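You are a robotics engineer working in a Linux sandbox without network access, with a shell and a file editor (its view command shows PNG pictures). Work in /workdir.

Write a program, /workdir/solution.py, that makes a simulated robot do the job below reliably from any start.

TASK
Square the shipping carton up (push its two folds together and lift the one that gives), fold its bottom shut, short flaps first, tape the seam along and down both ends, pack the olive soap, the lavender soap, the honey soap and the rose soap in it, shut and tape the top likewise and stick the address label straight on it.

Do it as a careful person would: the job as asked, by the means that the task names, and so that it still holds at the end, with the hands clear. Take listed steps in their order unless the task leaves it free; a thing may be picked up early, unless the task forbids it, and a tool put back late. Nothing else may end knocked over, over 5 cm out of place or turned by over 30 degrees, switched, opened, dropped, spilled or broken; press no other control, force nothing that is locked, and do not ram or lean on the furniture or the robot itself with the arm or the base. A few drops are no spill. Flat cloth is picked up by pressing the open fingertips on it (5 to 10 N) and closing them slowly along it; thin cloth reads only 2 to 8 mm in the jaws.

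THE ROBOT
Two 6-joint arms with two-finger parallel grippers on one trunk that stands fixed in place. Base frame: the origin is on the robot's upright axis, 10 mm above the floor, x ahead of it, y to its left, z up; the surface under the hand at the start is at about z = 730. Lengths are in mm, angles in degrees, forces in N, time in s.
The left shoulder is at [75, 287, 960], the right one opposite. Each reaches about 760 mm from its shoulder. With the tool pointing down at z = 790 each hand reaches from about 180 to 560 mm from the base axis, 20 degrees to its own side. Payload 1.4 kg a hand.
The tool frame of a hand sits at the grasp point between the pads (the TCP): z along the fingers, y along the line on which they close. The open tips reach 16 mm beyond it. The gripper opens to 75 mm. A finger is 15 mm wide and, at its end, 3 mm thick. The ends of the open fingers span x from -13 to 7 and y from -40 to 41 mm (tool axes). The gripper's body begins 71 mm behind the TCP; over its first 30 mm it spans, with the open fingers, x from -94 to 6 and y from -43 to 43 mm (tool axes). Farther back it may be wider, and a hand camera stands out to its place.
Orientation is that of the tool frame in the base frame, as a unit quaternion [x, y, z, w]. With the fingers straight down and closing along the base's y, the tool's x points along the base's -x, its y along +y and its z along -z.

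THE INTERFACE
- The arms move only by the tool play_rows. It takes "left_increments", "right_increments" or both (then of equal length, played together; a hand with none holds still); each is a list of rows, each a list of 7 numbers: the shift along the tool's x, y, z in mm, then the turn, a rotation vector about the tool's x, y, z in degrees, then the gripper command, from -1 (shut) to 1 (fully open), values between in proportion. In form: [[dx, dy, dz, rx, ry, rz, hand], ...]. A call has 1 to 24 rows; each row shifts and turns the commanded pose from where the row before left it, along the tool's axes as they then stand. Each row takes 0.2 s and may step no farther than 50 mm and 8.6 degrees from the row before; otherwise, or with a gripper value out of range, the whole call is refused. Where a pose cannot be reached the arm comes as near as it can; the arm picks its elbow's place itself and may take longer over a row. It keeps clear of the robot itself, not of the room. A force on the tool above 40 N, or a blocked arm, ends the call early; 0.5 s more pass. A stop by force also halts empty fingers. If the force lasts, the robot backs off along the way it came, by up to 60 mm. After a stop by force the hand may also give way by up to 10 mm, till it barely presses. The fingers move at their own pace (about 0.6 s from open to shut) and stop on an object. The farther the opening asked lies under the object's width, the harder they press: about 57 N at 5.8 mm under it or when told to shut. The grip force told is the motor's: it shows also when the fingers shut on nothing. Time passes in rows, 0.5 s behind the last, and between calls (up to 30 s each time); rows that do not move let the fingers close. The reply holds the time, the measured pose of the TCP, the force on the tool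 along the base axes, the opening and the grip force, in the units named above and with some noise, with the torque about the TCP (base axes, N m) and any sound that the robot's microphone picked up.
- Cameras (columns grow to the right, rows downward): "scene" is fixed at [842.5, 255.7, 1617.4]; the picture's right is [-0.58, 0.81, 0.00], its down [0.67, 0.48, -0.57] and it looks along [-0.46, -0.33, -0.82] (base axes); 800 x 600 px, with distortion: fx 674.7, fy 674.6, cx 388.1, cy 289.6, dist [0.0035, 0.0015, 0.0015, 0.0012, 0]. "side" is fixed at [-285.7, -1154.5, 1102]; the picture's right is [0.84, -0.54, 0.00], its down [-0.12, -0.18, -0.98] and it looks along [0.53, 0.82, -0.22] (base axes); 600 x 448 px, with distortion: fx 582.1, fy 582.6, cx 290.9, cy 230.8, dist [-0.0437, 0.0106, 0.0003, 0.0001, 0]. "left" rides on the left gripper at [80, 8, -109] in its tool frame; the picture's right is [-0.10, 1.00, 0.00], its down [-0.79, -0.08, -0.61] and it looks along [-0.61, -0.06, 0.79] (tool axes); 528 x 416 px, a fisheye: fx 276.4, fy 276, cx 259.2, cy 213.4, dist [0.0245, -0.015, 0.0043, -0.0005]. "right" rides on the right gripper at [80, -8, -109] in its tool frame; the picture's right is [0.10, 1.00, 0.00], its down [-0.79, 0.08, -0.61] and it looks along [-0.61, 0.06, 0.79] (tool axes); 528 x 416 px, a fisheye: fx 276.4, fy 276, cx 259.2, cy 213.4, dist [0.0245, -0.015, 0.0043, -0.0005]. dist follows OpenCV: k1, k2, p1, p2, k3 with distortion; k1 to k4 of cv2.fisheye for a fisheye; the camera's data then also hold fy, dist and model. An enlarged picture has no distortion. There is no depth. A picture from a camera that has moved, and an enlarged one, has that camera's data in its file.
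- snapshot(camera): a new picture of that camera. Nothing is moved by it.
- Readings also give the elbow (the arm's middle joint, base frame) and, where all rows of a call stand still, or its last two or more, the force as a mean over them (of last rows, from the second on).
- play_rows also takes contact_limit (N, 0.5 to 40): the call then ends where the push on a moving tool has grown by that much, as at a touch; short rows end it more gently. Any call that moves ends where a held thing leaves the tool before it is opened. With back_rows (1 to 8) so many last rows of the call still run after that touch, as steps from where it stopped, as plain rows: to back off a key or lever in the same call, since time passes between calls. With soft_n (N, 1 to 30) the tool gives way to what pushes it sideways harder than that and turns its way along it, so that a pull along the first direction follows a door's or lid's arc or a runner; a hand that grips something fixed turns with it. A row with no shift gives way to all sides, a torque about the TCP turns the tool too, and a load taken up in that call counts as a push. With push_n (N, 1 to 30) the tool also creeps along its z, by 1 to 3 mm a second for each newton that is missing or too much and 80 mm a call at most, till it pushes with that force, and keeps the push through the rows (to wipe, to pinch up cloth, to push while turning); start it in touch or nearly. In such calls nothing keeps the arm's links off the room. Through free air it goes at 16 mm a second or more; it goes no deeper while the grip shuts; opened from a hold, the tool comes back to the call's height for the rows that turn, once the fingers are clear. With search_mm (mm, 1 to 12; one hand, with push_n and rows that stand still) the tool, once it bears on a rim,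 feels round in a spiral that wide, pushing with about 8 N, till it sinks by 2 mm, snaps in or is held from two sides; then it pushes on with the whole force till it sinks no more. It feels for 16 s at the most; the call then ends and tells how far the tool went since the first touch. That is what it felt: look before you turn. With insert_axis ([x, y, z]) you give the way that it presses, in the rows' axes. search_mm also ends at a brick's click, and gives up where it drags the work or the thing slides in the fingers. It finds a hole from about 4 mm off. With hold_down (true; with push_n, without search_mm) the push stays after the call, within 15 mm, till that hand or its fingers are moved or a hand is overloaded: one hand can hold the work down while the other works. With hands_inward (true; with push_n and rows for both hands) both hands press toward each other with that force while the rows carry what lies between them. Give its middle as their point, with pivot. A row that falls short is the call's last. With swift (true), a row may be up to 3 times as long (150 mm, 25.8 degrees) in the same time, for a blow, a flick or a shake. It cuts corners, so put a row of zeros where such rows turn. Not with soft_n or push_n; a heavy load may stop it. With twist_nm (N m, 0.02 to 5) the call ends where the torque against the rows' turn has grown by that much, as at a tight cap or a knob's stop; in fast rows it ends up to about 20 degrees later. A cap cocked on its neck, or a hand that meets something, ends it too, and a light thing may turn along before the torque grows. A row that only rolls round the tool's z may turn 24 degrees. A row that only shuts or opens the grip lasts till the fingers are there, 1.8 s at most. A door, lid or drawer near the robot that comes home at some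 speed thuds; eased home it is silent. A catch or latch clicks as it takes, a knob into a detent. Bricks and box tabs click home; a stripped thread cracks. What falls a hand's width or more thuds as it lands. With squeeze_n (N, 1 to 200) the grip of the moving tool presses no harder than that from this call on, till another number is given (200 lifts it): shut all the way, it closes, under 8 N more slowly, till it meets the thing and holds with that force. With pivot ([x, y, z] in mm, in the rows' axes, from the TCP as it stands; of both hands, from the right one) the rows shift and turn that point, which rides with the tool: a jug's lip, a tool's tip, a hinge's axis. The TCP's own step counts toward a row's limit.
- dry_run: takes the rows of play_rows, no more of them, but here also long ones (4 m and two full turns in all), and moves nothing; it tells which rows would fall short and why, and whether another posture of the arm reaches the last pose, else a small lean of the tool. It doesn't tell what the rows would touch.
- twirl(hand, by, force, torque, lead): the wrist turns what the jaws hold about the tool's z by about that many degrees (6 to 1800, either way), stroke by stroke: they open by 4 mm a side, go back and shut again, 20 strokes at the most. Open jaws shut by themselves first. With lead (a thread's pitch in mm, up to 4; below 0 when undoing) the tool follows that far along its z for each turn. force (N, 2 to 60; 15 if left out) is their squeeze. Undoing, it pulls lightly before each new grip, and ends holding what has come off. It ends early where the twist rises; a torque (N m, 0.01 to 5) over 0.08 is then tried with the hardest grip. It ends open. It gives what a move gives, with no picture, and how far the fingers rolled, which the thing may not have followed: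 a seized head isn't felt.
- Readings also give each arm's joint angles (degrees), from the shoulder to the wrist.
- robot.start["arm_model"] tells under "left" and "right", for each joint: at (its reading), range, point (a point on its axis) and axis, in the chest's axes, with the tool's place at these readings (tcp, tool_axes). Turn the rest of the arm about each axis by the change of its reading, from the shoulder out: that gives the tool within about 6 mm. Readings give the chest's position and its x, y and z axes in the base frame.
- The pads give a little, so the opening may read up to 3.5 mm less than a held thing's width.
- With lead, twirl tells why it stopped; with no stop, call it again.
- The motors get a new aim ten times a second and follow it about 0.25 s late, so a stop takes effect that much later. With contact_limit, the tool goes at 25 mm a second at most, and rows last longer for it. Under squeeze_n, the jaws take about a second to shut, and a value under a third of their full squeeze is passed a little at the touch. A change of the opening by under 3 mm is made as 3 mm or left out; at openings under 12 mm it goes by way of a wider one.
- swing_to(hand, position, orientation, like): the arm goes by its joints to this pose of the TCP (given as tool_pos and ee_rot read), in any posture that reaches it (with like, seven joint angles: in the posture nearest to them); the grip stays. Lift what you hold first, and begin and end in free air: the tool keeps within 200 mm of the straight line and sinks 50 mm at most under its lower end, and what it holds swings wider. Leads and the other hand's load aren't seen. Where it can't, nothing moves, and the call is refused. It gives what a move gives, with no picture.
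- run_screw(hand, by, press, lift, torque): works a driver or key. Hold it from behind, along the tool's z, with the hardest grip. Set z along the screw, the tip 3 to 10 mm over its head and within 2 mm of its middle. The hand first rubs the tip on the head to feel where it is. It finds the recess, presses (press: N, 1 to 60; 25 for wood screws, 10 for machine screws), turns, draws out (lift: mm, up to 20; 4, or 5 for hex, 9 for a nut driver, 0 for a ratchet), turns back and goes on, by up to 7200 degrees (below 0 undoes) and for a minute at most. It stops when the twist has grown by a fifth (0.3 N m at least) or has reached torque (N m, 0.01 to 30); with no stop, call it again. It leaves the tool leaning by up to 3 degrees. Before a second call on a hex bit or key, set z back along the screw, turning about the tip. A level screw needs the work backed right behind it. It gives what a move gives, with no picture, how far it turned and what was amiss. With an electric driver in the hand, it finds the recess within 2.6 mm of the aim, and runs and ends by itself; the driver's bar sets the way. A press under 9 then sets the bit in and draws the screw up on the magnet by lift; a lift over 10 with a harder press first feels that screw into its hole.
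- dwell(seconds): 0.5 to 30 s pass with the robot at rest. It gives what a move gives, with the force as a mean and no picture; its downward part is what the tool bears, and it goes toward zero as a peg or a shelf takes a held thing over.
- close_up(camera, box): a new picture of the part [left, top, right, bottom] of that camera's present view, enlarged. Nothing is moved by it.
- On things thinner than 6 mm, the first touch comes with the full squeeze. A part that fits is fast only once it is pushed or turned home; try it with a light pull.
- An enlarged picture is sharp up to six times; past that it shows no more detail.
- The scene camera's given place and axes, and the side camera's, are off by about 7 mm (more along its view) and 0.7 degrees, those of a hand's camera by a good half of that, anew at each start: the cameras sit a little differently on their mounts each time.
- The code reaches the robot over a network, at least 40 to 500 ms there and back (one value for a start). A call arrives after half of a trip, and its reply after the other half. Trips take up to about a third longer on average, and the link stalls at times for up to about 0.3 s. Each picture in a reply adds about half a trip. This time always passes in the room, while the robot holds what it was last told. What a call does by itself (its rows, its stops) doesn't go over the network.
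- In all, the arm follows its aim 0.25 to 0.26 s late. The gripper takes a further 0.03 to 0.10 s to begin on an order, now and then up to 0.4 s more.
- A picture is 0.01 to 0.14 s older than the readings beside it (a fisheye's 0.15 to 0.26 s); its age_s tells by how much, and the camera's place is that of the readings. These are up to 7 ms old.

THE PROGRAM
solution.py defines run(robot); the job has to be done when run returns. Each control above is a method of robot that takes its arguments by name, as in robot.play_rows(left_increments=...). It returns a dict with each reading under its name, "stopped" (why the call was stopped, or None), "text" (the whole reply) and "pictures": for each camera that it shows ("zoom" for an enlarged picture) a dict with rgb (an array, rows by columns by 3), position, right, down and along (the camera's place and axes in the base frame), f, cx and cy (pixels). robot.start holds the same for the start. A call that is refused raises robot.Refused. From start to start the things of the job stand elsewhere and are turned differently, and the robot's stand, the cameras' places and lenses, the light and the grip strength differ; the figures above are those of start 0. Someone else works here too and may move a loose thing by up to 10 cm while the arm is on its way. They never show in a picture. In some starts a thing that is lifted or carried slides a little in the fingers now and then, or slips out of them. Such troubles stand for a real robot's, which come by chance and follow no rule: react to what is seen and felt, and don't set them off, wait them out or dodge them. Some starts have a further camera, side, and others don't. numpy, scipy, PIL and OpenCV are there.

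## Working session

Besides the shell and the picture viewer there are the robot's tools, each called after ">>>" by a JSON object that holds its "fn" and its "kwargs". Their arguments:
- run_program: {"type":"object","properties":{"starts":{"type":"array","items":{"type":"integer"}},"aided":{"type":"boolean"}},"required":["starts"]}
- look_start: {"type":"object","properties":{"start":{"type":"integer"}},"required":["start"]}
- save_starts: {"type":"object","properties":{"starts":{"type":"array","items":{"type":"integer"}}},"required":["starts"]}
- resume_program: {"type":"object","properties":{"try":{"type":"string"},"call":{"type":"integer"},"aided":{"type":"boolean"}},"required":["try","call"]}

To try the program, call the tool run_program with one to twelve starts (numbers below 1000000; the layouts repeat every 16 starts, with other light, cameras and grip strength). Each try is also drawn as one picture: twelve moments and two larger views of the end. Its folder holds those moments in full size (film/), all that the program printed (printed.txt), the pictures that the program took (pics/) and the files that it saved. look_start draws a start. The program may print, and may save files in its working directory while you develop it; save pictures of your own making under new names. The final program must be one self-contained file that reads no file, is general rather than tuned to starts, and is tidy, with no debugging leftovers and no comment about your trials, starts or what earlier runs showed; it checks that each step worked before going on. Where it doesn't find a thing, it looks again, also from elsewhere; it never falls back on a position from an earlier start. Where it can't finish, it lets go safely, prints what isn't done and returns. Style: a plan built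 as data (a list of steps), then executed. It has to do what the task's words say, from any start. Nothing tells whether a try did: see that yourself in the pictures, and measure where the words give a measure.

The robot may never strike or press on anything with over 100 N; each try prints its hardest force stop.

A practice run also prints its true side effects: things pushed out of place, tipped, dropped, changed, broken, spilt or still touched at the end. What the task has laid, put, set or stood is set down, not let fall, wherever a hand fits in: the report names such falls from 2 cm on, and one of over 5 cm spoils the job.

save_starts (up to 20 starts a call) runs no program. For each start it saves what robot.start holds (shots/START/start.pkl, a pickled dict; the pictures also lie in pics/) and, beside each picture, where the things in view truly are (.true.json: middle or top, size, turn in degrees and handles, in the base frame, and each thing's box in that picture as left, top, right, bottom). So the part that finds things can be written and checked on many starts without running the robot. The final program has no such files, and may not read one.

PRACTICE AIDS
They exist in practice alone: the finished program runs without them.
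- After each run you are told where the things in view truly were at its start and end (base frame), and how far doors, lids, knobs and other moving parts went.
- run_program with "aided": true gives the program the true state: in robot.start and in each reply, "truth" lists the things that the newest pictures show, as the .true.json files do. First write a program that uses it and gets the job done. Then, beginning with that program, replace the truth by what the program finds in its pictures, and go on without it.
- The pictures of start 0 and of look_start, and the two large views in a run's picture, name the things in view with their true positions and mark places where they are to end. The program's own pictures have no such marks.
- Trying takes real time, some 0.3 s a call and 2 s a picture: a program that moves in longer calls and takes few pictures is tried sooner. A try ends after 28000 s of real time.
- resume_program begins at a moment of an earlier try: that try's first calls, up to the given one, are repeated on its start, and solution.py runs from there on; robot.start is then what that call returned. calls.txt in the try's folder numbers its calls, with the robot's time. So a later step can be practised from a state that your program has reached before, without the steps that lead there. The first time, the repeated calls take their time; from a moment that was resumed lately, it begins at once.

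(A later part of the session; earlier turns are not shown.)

```bash
cd /workdir; ls src dev; wc -l src/*; sed -n '/^#7 /,$p' runs/101_start172/log.txt | cut -c1-220 | head -120
```

```text
dev:
addscenes.py
all0.png
all1.png
ba.py
ba2.py
ba3.pkl
ba3.py
ba4.py
ba5.pkl
ba5.py
ba6.py
base.py
brief.sh
design.py
ed.py
exp.py
exp1.py
exp2.py
exp_close.py
exp_d.py
exp_dry.py
exp_dry2.py
exp_gun.py
exp_long.py
exp_n.py
exp_o.py
exp_peek.py
exp_ramp.py
exp_t.py
f.py
fake.py
fake_more.py
fakes.out
fakes.sh
help.py
k.py
last.sh
lib.py
logs.sh
m.png
m2.png
map.png
map.py
mk.sh
mont.py
r.py
scenes
scenes.py
stand.py
strip.py
t.py
t1.py
t10.py
t11.py
t12.py
t13.py
t14.py
t15.py
t16.py
t17.py
t18.py
t19.py
t2.py
t20.py
t21.py
t22.py
t23.py
t24.py
t25.py
t26.py
t27.py
t28.py
t29.py
t3.py
t30.py
t31.py
t32.py
t33.py
t34.py
t35.py
t36.py
t37.py
t38.py
t39.py
t4.py
t40.py
t41.py
t42.py
t43.py
t44.py
t45.py
t46.py
t47.py
t48.py
t5.py
t6.py
t7.py
t8.py
t9.py
tr.py
u.py
v.py

src:
a_kin.py
ab_room.py
b_rig.py
c_cal.py
d_see.py
dd_things.py
de_carton.py
e_job.py
eb_square.py
f_flaps.py
g_gun.py
g_tape.py
h_turn.py
i_soap.py
j_label.py
k_site.py
z_plan.py
   222 src/a_kin.py
   211 src/ab_room.py
   266 src/b_rig.py
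   210 src/c_cal.py
   257 src/d_see.py
   130 src/dd_things.py
   106 src/de_carton.py
   183 src/e_job.py
   224 src/eb_square.py
   218 src/f_flaps.py
   259 src/g_gun.py
   131 src/g_tape.py
   128 src/h_turn.py
   191 src/i_soap.py
   208 src/j_label.py
   205 src/k_site.py
    85 src/z_plan.py
  3234 total
#7 [175] 335s bring the carton before the hands
[181] towed |l 412,-103,992 e-5,3,-2 1d F-3,4,-3 w2.6
  [189] carton l 509,-105,-53 d 3,-3,-1 a 0,0,-2,0 true 0,0,-0,0 sh 86/85 q 85/3
#8 [190] 362s fold the first short bottom flap
   lag 6
[196] short |r 538,-157,898 e3,0,6 2d F-2,0,3 w0.0
  [202] carton r 513,-105,-53 d 3,3,-1 a 72,0,0,-1 true 68,-2,-0,0 sh 88/87 q 79/2
#9 [203] 390s fold the second short bottom flap
   lag 8
[209] short |r 475,-57,898 e4,2,6 2d F4,-1,4 w0.0
  [215] carton r 509,-97,-53 d -9,2,0 a 72,0,72,-1 true 68,-2,67,0 sh 88/87 q 82/1
#10 [216] 418s fold the long bottom flaps
   lag 12
   aside 30,0,20 25
  [232] carton r 515,-101,-53 d 6,2,1 a 90,0,90,90 true 90,-1,90,90 sh 88/88 q 75/1
  [244] carton l 517,-103,-53 d 3,1,0 a 88,52,88,52 true 88,51,88,53 sh 88/88 q 86/4
#11 [245] 479s tape the bottom
  [249] gun r d 1,-2,0 q 97/1
  slide r 565,-515,771 0,0,36 at 31,0,30 tilt 45
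  [254] gun r d 0,1,0 q 55/1
[256] slide |r 577,-574,774 e-3,-2,0 0d F-1,0,1 w21.8
[258] slid |r 513,-567,774 e-2,-3,0 1d F-3,2,0 w21.8
  [264] gun r d 2,-1,0 q 96/1
  [268] gun r d 0,-1,0 q 78/1
  [272] held 35,-20,6 q 50/0
   hold 21 2,-1,31
  [280] held 40,-32,6 q 48/0
  [282] heard: rip, rip
   roller -5,-1,2 at 126,-12,-15
   roller 3,5,7 at 110,10,0
  [285] heard: rip, rip, rip
   roller 5,-5,-4 at 10,12,15
   brace -85,58,58 -101,65,-2 -2,0,14
  [292] heard: rip, rip, rip
  [293] heard: rip
   roller 2,-3,-3 at -102,12,53
   roller 0,2,6 at -135,-16,55
   roller 27,-19,17 at -126,-55,55
   brace -100,65,-2 0,1,11
  [297] heard: snap
  [305] held 36,-16,9 q 50/0
  [311] gun r d 2,0,0 q 73/1
  [315] carton r 571,-90,-29 d 22,50,24 a 90,90,90,90 true 90,90,90,90 sh 88/88 q 83/1
  [318] carton r 571,-91,-29 d 0,0,0 a 90,90,90,90 true 90,90,90,90 sh 88/88 q 88/1
  orange -13,-24,-2
  orange 14,24,37
  orange 14,24,37
  orange 1,-1,1
  orange 1,-1,1
  orange 1,0,1
  orange 4,0,1
TROUBLE [338] the tape does not go down an end @tape>check_tape
  [346] carton r 572,-92,-29 d 2,-1,0 a 92,90,92,90 true 90,90,90,90 sh 88/88 q 87/1
  [349] carton r 573,-93,-29 d 1,0,0 a 90,90,90,90 true 90,90,90,90 sh 88/88 q 87/1
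  orange 81,81,75,69,65,54,44,29,15,4,0
  orange -8,-18,-6
  orange 2,1,5
  orange 2,1,5
  orange -1,-1,0
  orange 1,-1,0
  orange 1,-1,0
  orange 1,0,0
TROUBLE [376] no hand has a clear way to the carton's top @tape>shove_box>draw_box>either_hand
  [384] carton r 571,-92,-30 d -2,0,0 a 92,90,92,90 true 90,90,90,90 sh 88/88 q 86/1
  [387] carton r 570,-89,-29 d -2,2,0 a 90,90,90,90 true 90,90,90,90 sh 88/88 q 86/1
  orange 82,82,76,72,63,55,45,30,16,5,-2
  orange -10,-47,-16
  orange 1,1,1
  orange 1,1,1
  orange 1,1,1
  orange 1,1,1
TROUBLE [409] no hand has a clear way to the carton's top @tape>shove_box>draw_box>either_hand
  [417] carton r 572,-91,-29 d 2,-1,1 a 92,90,92,90 true 90,90,90,90 sh 88/88 q 86/1
  [420] carton r 573,-92,-29 d 1,0,0 a 90,90,90,90 true 90,90,90,90 sh 88/88 q 87/1
  orange 82,80,77,69,62,52,41,26,12,1,-1
  orange -10,-26,-11
  orange -2,-3,1
  orange -2,-3,1
  orange -3,-2,0
  orange -1,-2,0
  orange -1,0,0
  orange -1,0,1
TROUBLE [447] no hand has a clear way to the carton's top @tape>shove_box>draw_box>either_hand
  [455] carton r 571,-91,-29 d -2,0,0 a 92,88,92,90 true 90,90,90,90 sh 88/88 q 86/1
  [458] carton r 572,-90,-28 d 0,2,0 a 90,90,90,90 true 90,90,90,90 sh 88/88 q 86/1
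  orange 81,77,72,73,60,56,40,26,7,-7,-11
  orange -19,-52,-36
  orange 4,20,39
  orange 4,20,39
  orange 4,20,39
  orange -1,-1,-2
  orange 1,0,-1
  orange 1,0,0
  orange 5,1,0
TROUBLE [487] no hand has a clear way to the carton's top @tape>shove_box>draw_box>either_hand
  [495] carton r 572,-92,-28 d 2,-1,0 a 92,90,92,90 true 90,90,90,90 sh 88/88 q 87/1
  [498] carton r 573,-93,-29 d 1,0,-1 a 90,90,90,90 true 90,90,90,90 sh 88/88 q 87/1
  orange 81,76,74,70,62,57,40,24,7,-5,-8
  orange -12,-18,-8
  orange 0,-2,3
  orange 0,-2,3
  orange 0,0,0
  orange 0,0,0
  orange 0,0,0
  orange 0,0,1
TROUBLE [525] no hand has a clear way to the carton's top @tape>shove_box>draw_box>either_hand
  [533] carton r 572,-91,-28 d -1,0,1 a 92,92,92,90 true 90,90,90,90 sh 88/88 q 86/1
  [536] carton r 571,-90,-29 d -1,1,-1 a 90,90,90,90 true 90,90,90,90 sh 88/88 q 86/1
  orange 81,78,76,74,64,57,46,30,13,-1,-6
  orange -16,-47,-23
  orange 10,26,44
  orange 10,26,44
  orange 0,-1,0
  orange 0,1,0
  orange 0,1,0
  orange 2,1,0
TROUBLE [558] no hand has a clear way to the carton's top @tape>shove_box>draw_box>either_hand
  [566] carton r 572,-92,-29 d 1,-1,0 a 92,90,92,90 true 90,90,90,90 sh 88/88 q 87/1
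  [569] carton r 571,-93,-29 d 0,-1,0 a 90,90,90,90 true 90,90,90,90 sh 88/88 q 86/1
  orange 82,80,76,71,61,50,37,22,3,-12,-17
```

```bash
cd /workdir; cat src/h_turn.py
```

```text
# ---------------------------------------------------------------- turning the carton over

END_TIPS = {side: pose(114 * out) @ fingertips(out, 8) for side, out in zip(SIDES, (-X, X))}
AXLE = vec(0, -50, 108)  # held here between two fingertips, the carton swings round by its own weight
ROLL = np.array([shift(0, y, 108 * cs(a) + 129 * sn(a) + clear) @ turn(X, -a) @ pose(-AXLE) for a, y, clear in
                 ((0, -50, 0), (25, -58, 5), (50, -68, 14), (63, -31, 8), (76, 5, 5), (90, 40, 2))])
ROLL_STOPS = np.array([pose(apply(T, AXLE), rotv(X * a)) for T, a in zip(ROLL, (22, 0, -22, -22, -22, -22))])
ROLLED = shift(0, 17, 0)
ROLL_ROOM = carried(ROLL, BOX_BODY[::2]).reshape(-1, 3)


def end_way(rig, side, boxes, stops, without=(), half=79):
    """The way for a fingertip that comes to one of the carton's ends, goes with it and leaves it; stops are abreast of it."""
    rooms = [Room(rig.table, rig.solids("carton", *without) + [block(box, (-98, -half, 0), (98, half, 171))])
             for box in (boxes[0], *boxes, boxes[-1])]
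    out = -X if side == "left" else X
    ways = np.array([stops[0] @ pose(24 * out), *stops, stops[-1] @ pose(24 * out)]) @ END_TIPS[side][:, None]
    keep = inverse(side, ways)[1].min(1) > 0
    marks = np.min([room.ease(side, ways[keep, k:k + 1]) for k, room in enumerate(rooms)], axis=0)
    check(marks.max(initial=0) > (6 if without else 2), f"no clear way leads the {side} hand to the carton's end")
    tips = END_TIPS[side][keep]
    return ways[keep][(marks + 25 * np.minimum(marks - 7, 0) - 15 * tips[:, :3, 2] @ out - 40 * slipping(tips, out)).argmax()]


def clasp_ways(rig, boxes, stops, without=()):
    """Ways for two fingertips that take the carton by its ends and lead the line between them through some poses."""
    return {side: end_way(rig, side, boxes, stops, without) for side in SIDES}


def clasp(job, boxes, stops):
    rig, paths = job.rig, clasp_ways(job.rig, boxes, stops)
    along = np.array([stops[0], *stops, stops[-1]])[:, :3, 0]
    job.approach(paths, 0)
    for part, force, speed in ((1, 0, 40), (1, 9, 20), (slice(2, -1), 9, 60), (-2, 0, 40), (-1, 0, 80)):
        pushes = {side: (s * force * along[part], TIP) for side, s in zip(SIDES, (1, -1))}
        poses = {side: path[part].copy() for side, path in paths.items()}
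        for side in SIDES:
            poses[side][..., :3, 3] += pushes[side][0] / 3
        rig.move(poses, speed=speed, spin=30, push=pushes)
        if speed == 60: DEV(job, 'clasp', SIDES, stops[-1][:3, 3], 550)


def shove_way(box, target, rim=RIM_BOTTOM_UP):
    boxes = np.array([blend(box, target, s) for s in (0, 0.5, 1)])
    return boxes, boxes @ pose({RIM_BOTTOM_UP: AXLE, RIM_SIDE: (0, 20, 110), RIM_UPRIGHT: (0, 0, 60)}[rim])


def rehearse_turn(job, box, without=()):
    check(distance(apply(box, ROLL_ROOM), job.rig.solids("carton", *without)).min() > 10, "there is no room to roll the carton")
    clasp_ways(job.rig, box @ ROLL, box @ ROLL_STOPS, without)
    stand_way(job, box @ ROLLED, BOX_HALF, without)


def check_site(box, site, allowed):
    check(vec(*apart(box, site)) @ (1, 2) < allowed, "the carton is not where it should be")


def draw_box(job):
    """Draw the carton to where both hands reach it, under one fingertip on its farther edge."""
    rig, box = job.rig, job.box
    way = unit((400, -100, rig.table) - box[:3, 3])
    edge = box[:3, 3] - way / np.abs(way @ box[:3, :2] / (105, 72)).max() + (job.rim + 4) * Z
    paths = np.array([pose(edge + far * way + up * Z) for far, up in ((0, 50), (0, 0), (60, 0), (60, 50))]) @ ON_TOP[:, None]
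    side, k = job.either_hand(paths, "the carton's top", 0, 20 * paths[:, 0, 2, 2])
    job.approach({side: paths[k]}, 0)
    lower = rig.land({side: paths[k, 1]})[side]
    rig.move({side: lower @ paths[k, 1:3]}, speed=40, push={side: (-(4 + 2 * len(job.packed)) * Z, TIP)})
    DEV(job, 'drawn', [side])
    rig.ease_off(side)
    rig.move({side: paths[k, 3]})
    job.box = pose(50 * way) @ box


def shove_box(job, site, rehearse):
    """Slide the carton to a site, unless a rehearsal goes through where it stands."""
    for _ in range(4):
        if possible(rehearse):
            return
        for share in SHARES:
            boxes, stops = shove_way(job.box, blend(job.box, site, share), job.rim)
            if possible(clasp_ways, job.rig, boxes, stops):
                clasp(job, boxes, stops)
                job.box = boxes[-1]
                break
        else:
            draw_box(job)
        job.see_carton()
    rehearse()


def see_stance(job):
    """Tell by the tape on its end which way up the carton is."""
    job.see_carton()
    for side, out in (("right", 1), ("left", -1))[::1 - 2 * (job.attempt % 2)]:
        with suppress(Trouble):
            points = apply(job.box, [(114 * out, y, z) for y in (-50, 50) for z in (25, 145)])
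            view = job.watch([side], points, 35, 300, toward=out * job.box[:3, 0])
            shares = {rim: taped_share([view], job.box @ bottom @ end_face(90 - 90 * out), DOWN_END) for rim, bottom in
                      ((RIM_BOTTOM_UP, shift(0, 0, 171)), (RIM_SIDE, shift(0, 85, 79) @ turn(X, -90)), (RIM_UPRIGHT, turn(X, 180)))}
            record(job, 'stance', [view])
            if max(shares.values()) > 0.6:
                job.rim = max(shares, key=lambda rim: (shares[rim], rim == job.rim))
                return job.note_box(flaps=[90 * (job.rim == RIM_BOTTOM_UP)] * 4)
    raise Trouble("it is not to be seen which way up the carton is")


def roll_box(job):
    """Roll the carton onto its side, its opening toward the robot."""
    if job.rim != RIM_BOTTOM_UP:
        return
    shove_box(job, job.sites["turn"], lambda: rehearse_turn(job, job.box))
    clasp(job, job.box @ ROLL, job.box @ ROLL_STOPS)
    job.box, job.rim, job.shear = job.box @ ROLLED, RIM_SIDE, 90
    see_stance(job)
    check(job.rim != RIM_BOTTOM_UP, "the carton has not rolled")


def right_box(job):
    """Stand the carton on its shut bottom."""
    if job.rim == RIM_SIDE:
        site = job.sites["turn"] @ ROLLED
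        with suppress(Trouble):
            shove_box(job, site, lambda: check_site(job.box, site, 40 / (1 + job.attempt)))
        job.box, job.rim = lift_flap(job, job.box, BOX_HALF), RIM_UPRIGHT
        see_stance(job)
    check(job.rim == RIM_UPRIGHT, "the carton has not come upright")
```

```bash
cd /workdir; cat src/g_tape.py
```

```text
# ---------------------------------------------------------------- taping

OVER, BESIDE = 12, 126  # where the roller's middle is as it touches the carton's top or its end
DOWN_END = (12, 20, 28)  # how far below the top the tape is looked for
STROKE = ((BESIDE + 25, -55, -15), (BESIDE, -12, -15), (104, OVER, 5), (10, OVER, 15), (-40, OVER, 35), (-90, OVER, 52),
          (-BESIDE, 0, 55), (-BESIDE, -55, 55), (-BESIDE - 40, -55, 15))  # the roller's x and z, the gun's pitch
BRACES = list(product((-85, -70, -55, -40), (35, 45, 55, 65), range(-75, 1, 15), range(0, 360, 30)))  # x, tilt, way, roll
BRACE_POSES = np.array([touching(vec(x, 58, 0), rotv(Z * way) @ rotv(Y * -tilt) @ down(roll)) for x, tilt, way, roll in BRACES])


def gun_at(top, stops):
    """The gun with its roller over the seam, set to be drawn toward -x; at pitch 0 its handle is upright."""
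    return np.expand_dims(top, -3) @ np.array([touching(vec(x, 0, z), rotv(Y * -pitch) @ axes(-Y, X), ROLLER)
                                               for x, z, pitch in stops])


def stroke_marks(rig, tops, without=()):
    """How easily cartons with these tops are taped."""
    guns, room = gun_at(tops, STROKE), Room(rig.table, rig.solids("carton", "gun", *without))
    clear = (distance(carried(guns, GUN_BALLS[:, :3]), room.solids) - GUN_BALLS[:, 3]).min((1, 2))
    return np.minimum(room.ease("right", guns @ GUN_GRASP, 22), clear)


def brace_way(rig, top, without=()):
    """The left hand's way onto the carton's corner, beside the gun as it goes down the end."""
    ending = gun_at(top, STROKE[3:-1])
    taping = sweep("right", [*ending, *gun_at(top, [(-BESIDE - 9, -10, 55), STROKE[-1]])] @ GUN_GRASP, 22, margin=8)
    guns = [solid for gun in ending for solid in moved(GUN, gun)]
    room = Room(rig.table, rig.solids("carton", *without) + guns, taping, -20 * Z)
    braces = top @ BRACE_POSES
    low = (FINGERS[:, :3] @ braces[:, 2, :3].T).min(0) - 16 * braces[:, 2, 2]
    braces[:, 2, 3] -= low
    return room.choose("left", np.stack([shift(0, 0, 40) @ braces, braces], 1), "the carton's corner",
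                       dislike=vec(*(tilt / 10 - x / 10 for x, tilt, *_ in BRACES)) + 50 * (low < -6))


def rehearse_tape(rig, box, rim, without=()):
    top = box @ shift(0, 0, rim + 4)
    check(stroke_marks(rig, top[None], without)[0] > (1 if without else -6), "there is no room to draw the tape gun along")
    brace_way(rig, top, without)


def tape(job):
    """Lay tape up one end, along the seam and down the other end, and cut it; the left hand keeps the carton shut."""
    rig, left, right = job.rig, job.rig["left"], job.rig["right"]
    if job.taped == job.rim:
        with suppress(Trouble):
            return check_tape(job)
    shove_box(job, job.sites["work"], lambda: rehearse_tape(rig, job.box, job.rim))
    take_gun(job)
    top = job.box @ shift(0, 0, job.rim + 4)
    along = top[:3, 0]

    def draw(stops, force=(0, 0, 0), speed=50):
        rig.move({"right": gun_at(top, stops) @ inv(right.held)}, speed=speed,
                 push={"right": (vec(*force), apply(right.held, ROLLER))})
        log_roller(job, top, stops)

    brace = brace_way(rig, top)
    hold = [top @ touching(vec(-80, 0, up), rotv(Y * -40) @ axes(-Z, Y)) for up in (60, 30, 0)]
    left.opening = 64
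    rig.travel("left", hold[0])
    rig.move({"left": hold[1:2 + (job.taped == job.rim)]}, speed=50)
    force = 0
    for most in (14, 22, 22):
        force = min(most, force + 29 - left.force[2])
        rig.move({"left": hold[2]}, speed=40, push={"left": (-force * Z, TIP)})
    log('   hold', round(force), I(left.force))
    job.note_box(flaps=(90, 90, 90, 90))
    rig.travel("right", gun_at(top, STROKE)[0] @ inv(right.held))
    see_held_gun(job)
    draw([(BESIDE, -55, -15)])
    draw([(BESIDE, -55, -15), (BESIDE, -12, -15)], -4 * along, 40)
    draw([(BESIDE - 3, -10, -15), (BESIDE - 5, 4, -10), (110, 10, 0)])
    draw([(104, OVER, 5), (10, OVER, 15)], -6 * Z)
    job.taped = job.rim
    rig.ease_off("left")
    rig.move({"left": pose(-40 * along) @ hold[0]})
    left.opening = 0
    rig.travel("left", brace[0])
    rig.move({"left": brace[1]}, speed=50)
    rig.move({"left": brace[1]}, push={"left": (-20 * Z, TIP)})
    log('   brace', I(apply(inv(top) @ brace[1], TIP)), I(apply(inv(top) @ left.pose, TIP)), I(left.force @ top[:3, :3]))
    draw([(-40, OVER, 35), (-90, OVER, 52), (-102, OVER, 53)], -6 * Z)
    draw([(-112, OVER, 54), (-BESIDE - 6, 6, 55), (-BESIDE - 9, -16, 55)])
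    draw([(-BESIDE, -16, 55), (-BESIDE, -55, 55)], 4 * along, 40)
    log('   brace', I(apply(inv(top) @ left.pose, TIP)), I(left.force @ top[:3, :3]))
    draw([(-BESIDE, -55, 30)], 2 * along)
    draw([(-BESIDE - 40, -55, 15)])
    rig.ease_off("left")
    rig.move({"left": brace[0]})
    job.free("left")
    draw([(-BESIDE - 40, 40, 15)], speed=120)
    put_gun_down(job)
    check_tape(job)


def taped_share(views, face, along):
    """The share of a line on one of the carton's faces that some view shows more orange than the card on both sides."""
    points, more = apply(face, grid(along, (-50, -8, 8, 50), 0)), np.full(len(along), -np.inf)
    for view in views:
        orange = view.sample(points, cv2.blur(view.tints[0] + view.tints[1], (3, 3)))
        clear = view.sample(points, view.clear).min(1) > 0.9
        more = np.maximum(more, np.where(clear, orange[:, 1:3].min(1) - orange[:, ::3].mean(1), -np.inf))
    if len(views) and more.min() < 0.2: log('  orange', I(100 * more[np.isfinite(more)]))
    return np.sum(more > 0.1) / max(np.isfinite(more).sum(), 1)


def shows_tape(job, views, sides, face, along, **sight):
    """Whether tape lies along a line. Glare takes its colour away, so it is also looked at from elsewhere."""
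    while len(views) < 4 and taped_share(views, face, along) < 0.85:
        views.append(job.watch(sides, apply(face, [(along[0], -50, 0), (along[-1], 50, 0)]), earlier=views, **sight))
        record(job, 'tape', views[-1:], end=face)
    return taped_share(views, face, along) > 0.6


def end_face(way):
    """One of the carton's ends, from the middle of its shut top: x leads down it and z out of it."""
    return turn(Z, way) @ shift(114, 0, 0) @ turn(Y, 90)


def check_tape(job):
    job.flaps = [90] * 4
    views = job.see_carton(["right"])
    top = job.box @ shift(0, 0, job.rim + 4)
    check(shows_tape(job, views, SIDES, top, range(-100, 101, 20)), "the tape does not cover the seam")
    for side, way in (("right", 0), ("left", 180)):
        end = top @ end_face(way)
        check(shows_tape(job, [], [side], end, DOWN_END, steep=35, far=260, toward=end[:3, 2]), "the tape does not go down an end")
```

```bash
cd /workdir; sed -n '/^#13 /,$p' runs/101_start180/log.txt | cut -c1-220 | head -50; cat src/z_plan.py
```

```text
#13 [320] 573s roll the carton onto its side
[328] clasp |l 396,-70,871 e-7,13,-12 5d F-6,14,0 w0.0 |r 406,-314,860 e23,-25,-14 12d F4,-14,-2 w0.0
  [335] carton l 453,-198,-86 d 8,-3,0 a 90,90,90,90 true 90,90,?,90 sh 87/87 q 81/1
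[341] clasp |l 483,-71,895 e0,19,-16 6d F-6,14,0 w0.0 |r 494,-313,891 e15,-23,-14 11d F-2,-10,4 w0.0
  [348] carton l 472,-203,-82 d 6,1,4 a 90,90,90,90 true 90,90,?,? sh 90/87 q 83/3
  orange 2,-1,-3
  orange 7,0,1
#14 [353] 637s stand the carton on its bottom
[360] pinched |r 455,-189,944 e0,4,-5 2d F-3,-1,0 w33.5
  [362] stopped in row 17 (right hand): the held thing left the tool
TROUBLE [362] stopped in row 17 (right hand): the held thing left the tool; the commanded pose is now the measured one @right_box>lift_flap>move>play
  [375] carton r 408,-204,-78 d -8,-63,3 a 0,0,0,0 true ?,?,90,90 sh 90/87 q 77/5
  [378] carton l 408,-204,-78 d 0,0,0 a 0,0,0,0 true ?,?,90,90 sh 90/87 q 75/8
[384] clasp |l 485,-65,873 e-2,13,-12 4d F-7,13,1 w0.0 |r 490,-309,869 e13,-21,-11 8d F2,-12,0 w0.0
  [391] carton l 473,-191,-87 d 3,1,-1 a 0,0,0,0 true 90,90,?,90 sh 90/87 q 82/4
[398] pinched |r 464,-200,949 e1,0,1 1d F-2,-1,0 w0.0
TROUBLE [399] the flap is not in the fingers @right_box>lift_flap
  [407] carton r 531,-188,-87 d 0,57,0 a 0,0,0,0 true ?,?,?,90 sh 90/87 q 73/4
[413] clasp |l 479,-65,870 e10,17,-17 5d F1,10,-1 w0.0 |r 491,-308,867 e14,-20,-12 7d F4,-12,1 w0.0
  [420] carton r 470,-189,-86 d 0,-2,0 a 0,0,0,0 true ?,90,90,90 sh 90/87 q 86/6
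[427] pinched |r 461,-197,949 e1,0,2 1d F-1,-1,0 w0.0
TROUBLE [428] the flap is not in the fingers @right_box>lift_flap
  [436] carton r 528,-188,-86 d 3,58,0 a 0,0,0,0 true ?,?,?,90 sh 90/87 q 74/4
[442] clasp |l 477,-66,869 e8,17,-18 6d F3,9,-1 w0.0 |r 490,-309,867 e13,-21,-13 8d F4,-12,0 w0.0
  [449] carton r 473,-187,-86 d -2,1,0 a 0,0,0,0 true ?,90,90,90 sh 90/87 q 86/6
[456] pinched |r 462,-196,947 e-1,-1,0 1d F-2,-1,0 w0.0
TROUBLE [457] the flap is not in the fingers @right_box>lift_flap
  [465] carton r 534,-188,-86 d 5,61,0 a 0,0,0,0 true ?,?,?,90 sh 90/87 q 73/4
  [468] carton r 533,-187,-86 d -1,-1,1 a 0,0,0,0 true ?,?,90,90 sh 90/87 q 73/4
[475] clasp |l 478,-65,870 e10,17,-17 6d F3,8,0 w0.0 |r 490,-308,867 e13,-20,-12 8d F3,-11,0 w0.0
  [482] carton r 476,-188,-87 d -1,4,-1 a 0,0,0,0 true ?,90,90,90 sh 90/87 q 86/6
[489] pinched |r 466,-168,948 e1,1,2 1d F-2,-1,1 w0.0
TROUBLE [490] the flap is not in the fingers @right_box>lift_flap
  [498] carton r 534,-188,-95 d 3,58,-8 a 0,0,0,0 true ?,?,?,90 sh 90/87 q 72/4
  [501] carton r 533,-186,-95 d -1,-2,1 a 0,0,0,0 true ?,?,90,90 sh 90/87 q 72/4
[508] clasp |l 476,-65,869 e2,21,-23 7d F2,10,-1 w0.0 |r 489,-308,867 e12,-20,-13 8d F3,-12,1 w0.0
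  [515] carton r 473,-187,-87 d -1,1,-1 a 0,0,0,0 true ?,90,90,90 sh 90/87 q 86/6
[522] pinched |r 463,-194,949 e0,2,2 1d F-2,-1,0 w0.0
TROUBLE [523] the flap is not in the fingers @right_box>lift_flap
  [531] carton r 529,-189,-88 d 5,56,-1 a 0,0,0,0 true ?,?,?,90 sh 90/87 q 74/4
[537] clasp |l 478,-66,869 e9,17,-18 6d F3,11,-1 w0.0 |r 492,-308,868 e15,-20,-12 8d F4,-11,1 w0.0
  [544] carton r 470,-187,-86 d -2,-2,0 a 0,0,0,0 true ?,90,90,90 sh 90/87 q 86/6
[551] pinched |r 462,-195,949 e2,0,2 1d F0,0,1 w0.0
TROUBLE [552] the flap is not in the fingers @right_box>lift_flap
  [560] carton r 527,-186,-85 d 4,56,0 a 0,0,0,0 true ?,?,?,90 sh 90/87 q 74/4
[566] clasp |l 478,-66,869 e10,16,-18 6d F2,9,0 w0.0 |r 490,-309,867 e13,-21,-13 8d F4,-12,-1 w0.0
  [573] carton r 471,-187,-87 d -2,-1,-1 a 0,0,0,0 true ?,90,90,90 sh 90/87 q 86/6
[580] pinched |r 463,-195,949 e2,1,2 0d F-2,-1,0 w0.0
TROUBLE [581] the flap is not in the fingers @right_box>lift_flap
GAVE UP


# ---------------------------------------------------------------- the plan

def shutting(end):
    return [(f"fold the first short {end} flap", fold_short, 0), (f"fold the second short {end} flap", fold_short, 2),
            (f"fold the long {end} flaps", fold_long), (f"tape the {end}", tape), ("lay the tape gun aside", secure_gun)]


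PLAN = [
    ("find the things", look_round),
    ("choose where to work", choose_sites),
    ("move the soaps out of the way", make_room),
    ("look at the flat carton", Job.see_carton),
    ("slide the flat carton within reach", drag_flat),
    ("square the carton up", square_up),
    ("stand the carton bottom up", stand_up),
    ("bring the carton before the hands", tow_box, "work"),
    *shutting("bottom"),
    ("roll the carton onto its side", roll_box),
    ("stand the carton on its bottom", right_box),
    ("bring the carton near the soaps", tow_box, "pack"),
    *[(f"pack soap {count} of 4", pack, count) for count in (1, 2, 3, 4)],
    ("bring the carton back before the hands", tow_box, "work"),
    *shutting("top"),
    ("stick the label on", stick_label),
    ("smooth the label down", smooth_label),
    ("put the tape gun back", return_gun),
]
TRIES = 8


def withdraw(job, side):
    """Stop pressing or pinching, and draw a hand back from whatever it is near."""
    rig, hand = job.rig, job.rig[side]
    if hand.holds in ("gun", *SOAPS) and hand.width < 15:
        lost = hand.pose @ hand.held
        job.scene.note(hand.holds, pose((*lost[:2, 3], rig.table), rotv(Z * heading(lost[:3, 0]))))
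        job.gun_amiss |= hand.holds == "gun"
        hand.release()
    rig.ease_off(side)
    if not hand.holds and hand.opening < hand.width - 1:
        rig.grip({side: min(hand.width + 25, 75)})
    if Room(rig.table, rig.solids()).clearance(side, inverse(side, hand.pose)[0], hand.width, hand.load) < 20:
        rig.move({side: [shift(0, 0, up) @ hand.goal @ shift(0, 0, -30) for up in (10, 70)]}, speed=60)


def put_down(job, side):
    if job.rig[side].holds == "gun":
        put_gun_down(job)
    elif job.rig[side].holds in SOAPS:
        put_soap_back(job, side)


def let_go(job):
    """Leave everything standing by itself, with both hands up and away."""
    sides = sorted(SIDES, key=lambda side: bool(job.rig[side].holds))
    for do, side in [(withdraw, side) for side in sides] + [(do, side) for side in sides for do in (put_down, Job.free)]:
        with suppress(Trouble, job.rig.robot.Refused):
            do(job, side)


def carry_out(job, what, do, *arguments):
    """Try a step until it has worked, looking afresh after each mishap; tells whether it has."""
    for job.attempt in range(TRIES):
        try:
            if job.attempt and job.lying is not None:
                job.see_carton(worked=[0, 1, 2, 3] * (job.rim != RIM_SIDE))
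            do(job, *arguments)
            return True
        except Exception as mishap:
            print(f"Could not {what}: {mishap}")
            DEV_MISHAP(job, mishap)
            let_go(job)
    return False


def run(robot):
    job = Job(robot)
    for k, planned in enumerate(PLAN):
        if not carry_out(job, *planned):
            print("Not done:", "; ".join(what for what, *_ in PLAN[k:]))
            return
    let_go(job)
    print("The carton is packed, taped and labelled.")
```

```bash
cd /workdir; cat src/eb_square.py
```

```text
# ---------------------------------------------------------------- squaring the carton up

FLAT_BODY = lattice((-111, -121, 0), (261, 121, 10))
TUBE_BODY = lattice((-114, -121, 0), (114, 121, 158))
BOX_BODY = lattice((-114, -79, 0), (114, 79, 170))
SQUARING_ROOM = np.array([(x, y, z) for z in (5, 40, 75, 110) for y in np.linspace(-121, 121, 9)
                          for x in np.linspace(-111 - 1.2 * z, 261, 2 + 16 * (abs(y) > 120))])  # round what the walls sweep
STANDING_ROOM = np.array([(x, y, z) for z in (5, 40, 75, 110, 150) for x in np.linspace(-114, 114, 9)
                          for y in np.linspace(-121, 121 + 0.36 * z, 2 + 8 * (abs(x) > 113))])
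ON_TOP = fingertips(Z, 25)
LIFT = ((2, 2), (10, 2), (10, 10), (16, 12), (8, 20), (4, 35), (2, 50), (2, 70), (2, 90))  # push, wall's angle
BEND = (97, 105, 115, 125, 133)
TUBE_HALF, BOX_HALF = 121, 85  # half the lying carton's depth, with its bottom open and shut


def leaning(out, tilt, across, stops, pitches):
    """Ways along some x and z of a fingertip that closes across a fold, the hand leaning away from the carton."""
    return np.array([[touching(vec(x, 0, z), rotv(X * pitch) @ axes(-out * sn(tilt) - Z * cs(tilt), way * out), (0, way * across, 16))
                      for x, z in stops] for pitch in pitches for way in (1, -1)])


def leaning_dislike(ways):
    return 20 * np.abs(ways[:, 0, 1, 2])


def lift_ways(shear):
    """The outer one of the open fingers comes down beside the fold and leads it round."""
    x, z = 120 + 150 * cs(shear), 150 * sn(shear) - 5
    return leaning(X, 20, 39, [(x, z + 60), (x, z + 14), (x, z), (x - 3, z + 9 - 6 * sn(shear))]
                   + [(102 + 150 * cs(a), 4 + 150 * sn(a)) for a in (*(max(a, shear) for _, a in LIFT), *BEND)], (0, -8, 8))


HOLD_WAYS = leaning(-X, 28, 3, ((-135, 60), (-124, 14), (-124, 0), (-118, 1)), (0, -8, 8, 16))
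LIFT_WAYS = lift_ways(2)


def tipped(angle, back, half=TUBE_HALF):
    """The lying carton on its way up onto its far end, drawn back so that it comes to stand short of where it lay."""
    return shift(0, -(half + 79 + back) * step(angle, 20, 60), 0) @ turn(X, -angle, (0, half, 0))


def stand_ways(half):
    """Ways to hook the upper long flap, pinch it and bring it up; where each leaves the carton; how much it is disliked."""
    stops = [(0, 65, 0, 36), (0, 65, 12, -12), (10, 65, 20, -12), (13, 65, 13, -12), (17, 65, 5, -12), (20, 65, 0, -12)]
    stops += [(a, 90 - a, 0, -12) for a in range(30, 91, 10)] + [(90, 0, 0, 36)]  # carton's angle, hand's tilt, the edge in its axes
    for pitch, way, place, back in product(range(-45, 46, 9), (1, -1), (0, -25, 25), (0, 35, 70)):
        path = np.array([touching(apply(tipped(a, back, half), (place, -half, 156)),
                                  axes(Y * sn(tilt) - Z * cs(tilt), way * Y) @ rotv(Y * pitch), (-8, -way * across, deep))
                         for a, tilt, across, deep in stops])
        standing = block(shift(0, -back, 0), (-114, -79, 0), (114, 79, 2 * half))
        if (distance(apply(path[-2], PALM[:, :3]), [standing]) - PALM[:, 3]).min() > 10:
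            yield path, shift(0, -back, 0), abs(pitch) / 7 + abs(place) / 8 + back / 35


STAND_WAYS = {half: [np.array(part) for part in zip(*stand_ways(half))] for half in (TUBE_HALF, BOX_HALF)}


def stand_way(job, lying, half, without=()):
    ways, ends, dislike = STAND_WAYS[half]
    overhang = -job.scene.inland(carried(lying @ ends, BOX_BODY)).min(1)
    side, k = job.either_hand(lying @ ways[:, (0, 1, 5, 9, 12, 13)], "the upper flap", 45,
                              dislike + 30 * step(overhang, -10, 40), without)
    return side, lying @ ways[k], lying @ ends[k]


def rehearse_standing(job, lying, without, least=3):
    check(space(job.rig, lying, STANDING_ROOM) > least, "there is no room to stand the carton up")
    return stand_way(job, lying, TUBE_HALF, without)[2]


def dragged(start, end, share):
    """The flat carton on its way from one pose to another, turning about its middle."""
    return blend(start @ shift(75), end @ shift(75), share) @ shift(-75)


def drag_way(rig, side, start, end, places):
    """The easiest way for a fingertip that presses on the flat carton while it goes from one pose to another."""
    presses = np.concatenate([shift(x, y, 8 + min(5, (x + 110) / 30)) @ ON_TOP[::5] for x, y in product(places, (0, -35, 35))])
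    stops = [shift(0, 0, 45) @ start] + [dragged(start, end, s) for s in np.linspace(0, 1, 5)] + [shift(0, 0, 45) @ end]
    room, dislike = Room(rig.table, rig.solids("carton"), push=-6 * Z), 30 * presses[:, 2, 2] - np.abs(presses[:, 0, 3] - 75) / 40
    return room.choose(side, stops @ presses[:, None], "the flat carton", judged=(1, 3, 5), dislike=dislike)


def drag_ways(rig, start, site):
    """Both hands' ways as far toward the site as they can go; else one hand's, which brings the carton nearer to the other."""
    lag = 10 / max(vec(*apart(start, site)) @ (1, 2), 15)  # the carton trails the fingertips by this share of the way
    for share in (1 + lag, 0.6, 0.3):
        with suppress(Trouble):
            return {side: drag_way(rig, side, start, dragged(start, site, share), places)
                    for side, places in zip(SIDES, ((-60, -10), (210, 160)))}
    side = min(SIDES, key=lambda side: from_base(side, start @ shift(75)))
    nearer = pose(70 * unit((400, -50, rig.table) - apply(start, (75, 0, 0)))) @ start
    return {side: drag_way(rig, side, start, nearer, (75,))}


def drag_flat(job):
    """Slide the flat carton, under the fingertips, to where it is to be squared up."""
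    rig, site = job.rig, job.sites["square"]
    for allowed in np.linspace(1, 1.6, 7):
        gap, angle = apart(job.lying, site)
        roomy = space(rig, job.lying, SQUARING_ROOM) > min(15, space(rig, site, SQUARING_ROOM) - 5 * allowed**2)
        if job.shear > 20 or gap < 15 * allowed and angle < 5 * allowed and roomy:
            return
        paths = drag_ways(rig, job.lying, site)
        job.approach(paths, 0)
        lower = rig.land({side: path[1] for side, path in paths.items()})
        for part in (1, slice(2, -1)):
            rig.move({side: lower[side] @ path[part] for side, path in paths.items()}, speed=60, spin=20,
                     push={side: (-5 * allowed**2 * Z, TIP) for side in paths})
            log('   drag F', I([rig[side].force[2] for side in paths]))
        rig.ease_off(*paths)
        rig.move({side: path[-1] for side, path in paths.items()})
        side, path = paths.popitem()
        job.note_tube(path[-2] @ inv(path[1]) @ job.lying, 2)
        job.see_carton()
    raise Trouble("the flat carton does not follow the fingers")


def square_up(job):
    """Push the two folds together, lift the one that gives, and take it well past upright, so that it springs back square."""
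    if job.shear > 76:
        return
    if job.attempt:
        drag_flat(job)
    rig, lying, flat = job.rig, job.lying, job.shear < 15
    room, along = Room(rig.table, rig.solids("carton")), lying[:3, 0]
    hold = room.choose("left", lying @ HOLD_WAYS, "the fold", dislike=leaning_dislike(HOLD_WAYS))
    lift = room.choose("right", lying @ lift_ways(2 if flat else job.shear), "the fold", 75, dislike=leaning_dislike(LIFT_WAYS))
    finger = vec(0, 39 * np.sign(lift[0][:3, 1] @ along), 16)
    job.approach({"left": hold, "right": lift}, {"left": 0, "right": 75})
    rig.move({"left": hold[1], "right": lift[1]}, speed=80)
    hold = shift(0, 0, rig.feel_table("left", hold[2])) @ hold
    rig.move({"left": hold[3]}, speed=20)
    if flat:
        lift = shift(0, 0, rig.feel_table("right", lift[2]) + job.fold_level) @ lift
    rig.move({"right": lift[3]}, speed=20)
    for T, (force, angle) in zip(lift[4:], LIFT):
        force = force if flat or angle > job.shear else 2
        rig.move({"left": hold[3], "right": T}, speed=50,
                 push={"left": (0.7 * force * along - 6 * Z, TIP), "right": (-force * along, TIP)})
        log_lift(job, lift, angle)
        slipped = flat and angle < 12 and (apply(T, finger) - apply(rig["right"].pose, finger)) @ along > 28
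        job.fold_level -= 2.5 * slipped
        check(not slipped, "the finger has slipped over the fold")
    bend = lift[-len(BEND):]
    weight = {"right": (-5 * Z, finger)}  # keeps the carton from sliding
    rig.move({"right": bend[0]}, speed=30, push=weight)
    show(rig, 'pressed', 'right')
    rig.move({"left": hold[1::-1]})
    job.note_tube(lying, 97)
    job.free("left", bend)
    rig.move({"right": bend}, speed=50, push=weight)
    rig.rest(2.0)
    DEV(job, 'bent', 'right')
    rig.move({"right": [*shift(0, 0, 3) @ bend[::-1], shift(0, 0, 70) @ bend[0]]}, speed=70)
    job.note_tube(lying, 85)
    job.free("right")
    job.see_carton(["left"])
    job.fold_level += 1.5
    check(job.shear > 76, "the carton does not stay square" if job.shear > 15 else "the fold has not given")


def lift_flap(job, lying, half):
    """Stand the lying carton up by its upper flap; tells where it should then be."""
    rig = job.rig
    side, path, box = stand_way(job, lying, half)
    job.approach({side: path}, 45)
    rig.move({side: path[1:3]}, speed=60)
    for T, opening in zip(path[3:], (30, 15, 0)):
        rig[side].opening = opening
        rig.move({side: T}, speed=60, squeeze_n=200)
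    DEV(job, 'pinched', [side])
    check(rig[side].width > 1, "the flap is not in the fingers")
    rig.move({side: path[6:-1]}, speed=100)
    rig.grip({side: 30})
    rig.move({side: path[-1]})
    return box


def swerve(far, angle):
    return turn(Z, angle / 2) @ shift(far) @ turn(Z, angle / 2)


NUDGES = list(product(range(-105, 106, 21), (*range(-130, -9, 12), *range(10, 131, 12))))  # where on a short wall, how far
NUDGED = np.array([[swerve(s * far, -s * far * place / 230) for s in (0, 0.5, 1)] for place, far in NUDGES])


def nudge_way(rig, lying, site, without=()):
    """The hand, its path and the lying carton's new pose, for the push that brings it nearest to a site.

    The push is low on a short wall: a higher one, or a clasp, would fold the carton flat again."""
    def way(k):
        (place, far), stops = NUDGES[k], lying @ NUDGED[k]
        return SIDES[far < 0], end_way(rig, SIDES[far < 0], stops, stops @ shift(0, place, 10), without, TUBE_HALF), stops[-1]

    cramped = wanting(space(rig, lying @ NUDGED[:, 1:], TUBE_BODY).min(1), 4, 20)
    return first_possible(np.argsort(remoteness(lying @ NUDGED[:, -1], site) + 3 * cramped)[:25], way)[1]


def nudge_tube(job, site):
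    side, path, end = nudge_way(job.rig, job.lying, site)
    log('  nudge', side[0], rel(job.lying, end), 'at', I(apply(inv(job.lying) @ path[1], TIP)), 'for', rel(job.lying, site))
    job.approach({side: path}, 0)
    job.rig.move({side: path[1:]}, speed=45)
    DEV(job, 'nudged', [side])
    job.note_tube(end, job.shear)
    job.see_carton()


def stand_up(job):
    """Stand the squared carton on its top flaps."""
    if job.box is not None:
        return
    if job.shear < 76 - 8 * job.attempt:
        square_up(job)
    for least in (12, 12, 8, 3):
        if possible(rehearse_standing, job, job.lying, ["carton"], least):
            break
        nudge_tube(job, job.sites["stand"])
    check(job.shear > 68 - 8 * job.attempt, "the carton does not stay square")
    job.box, job.rim = lift_flap(job, job.lying, TUBE_HALF), RIM_BOTTOM_UP
    job.see_carton()
```

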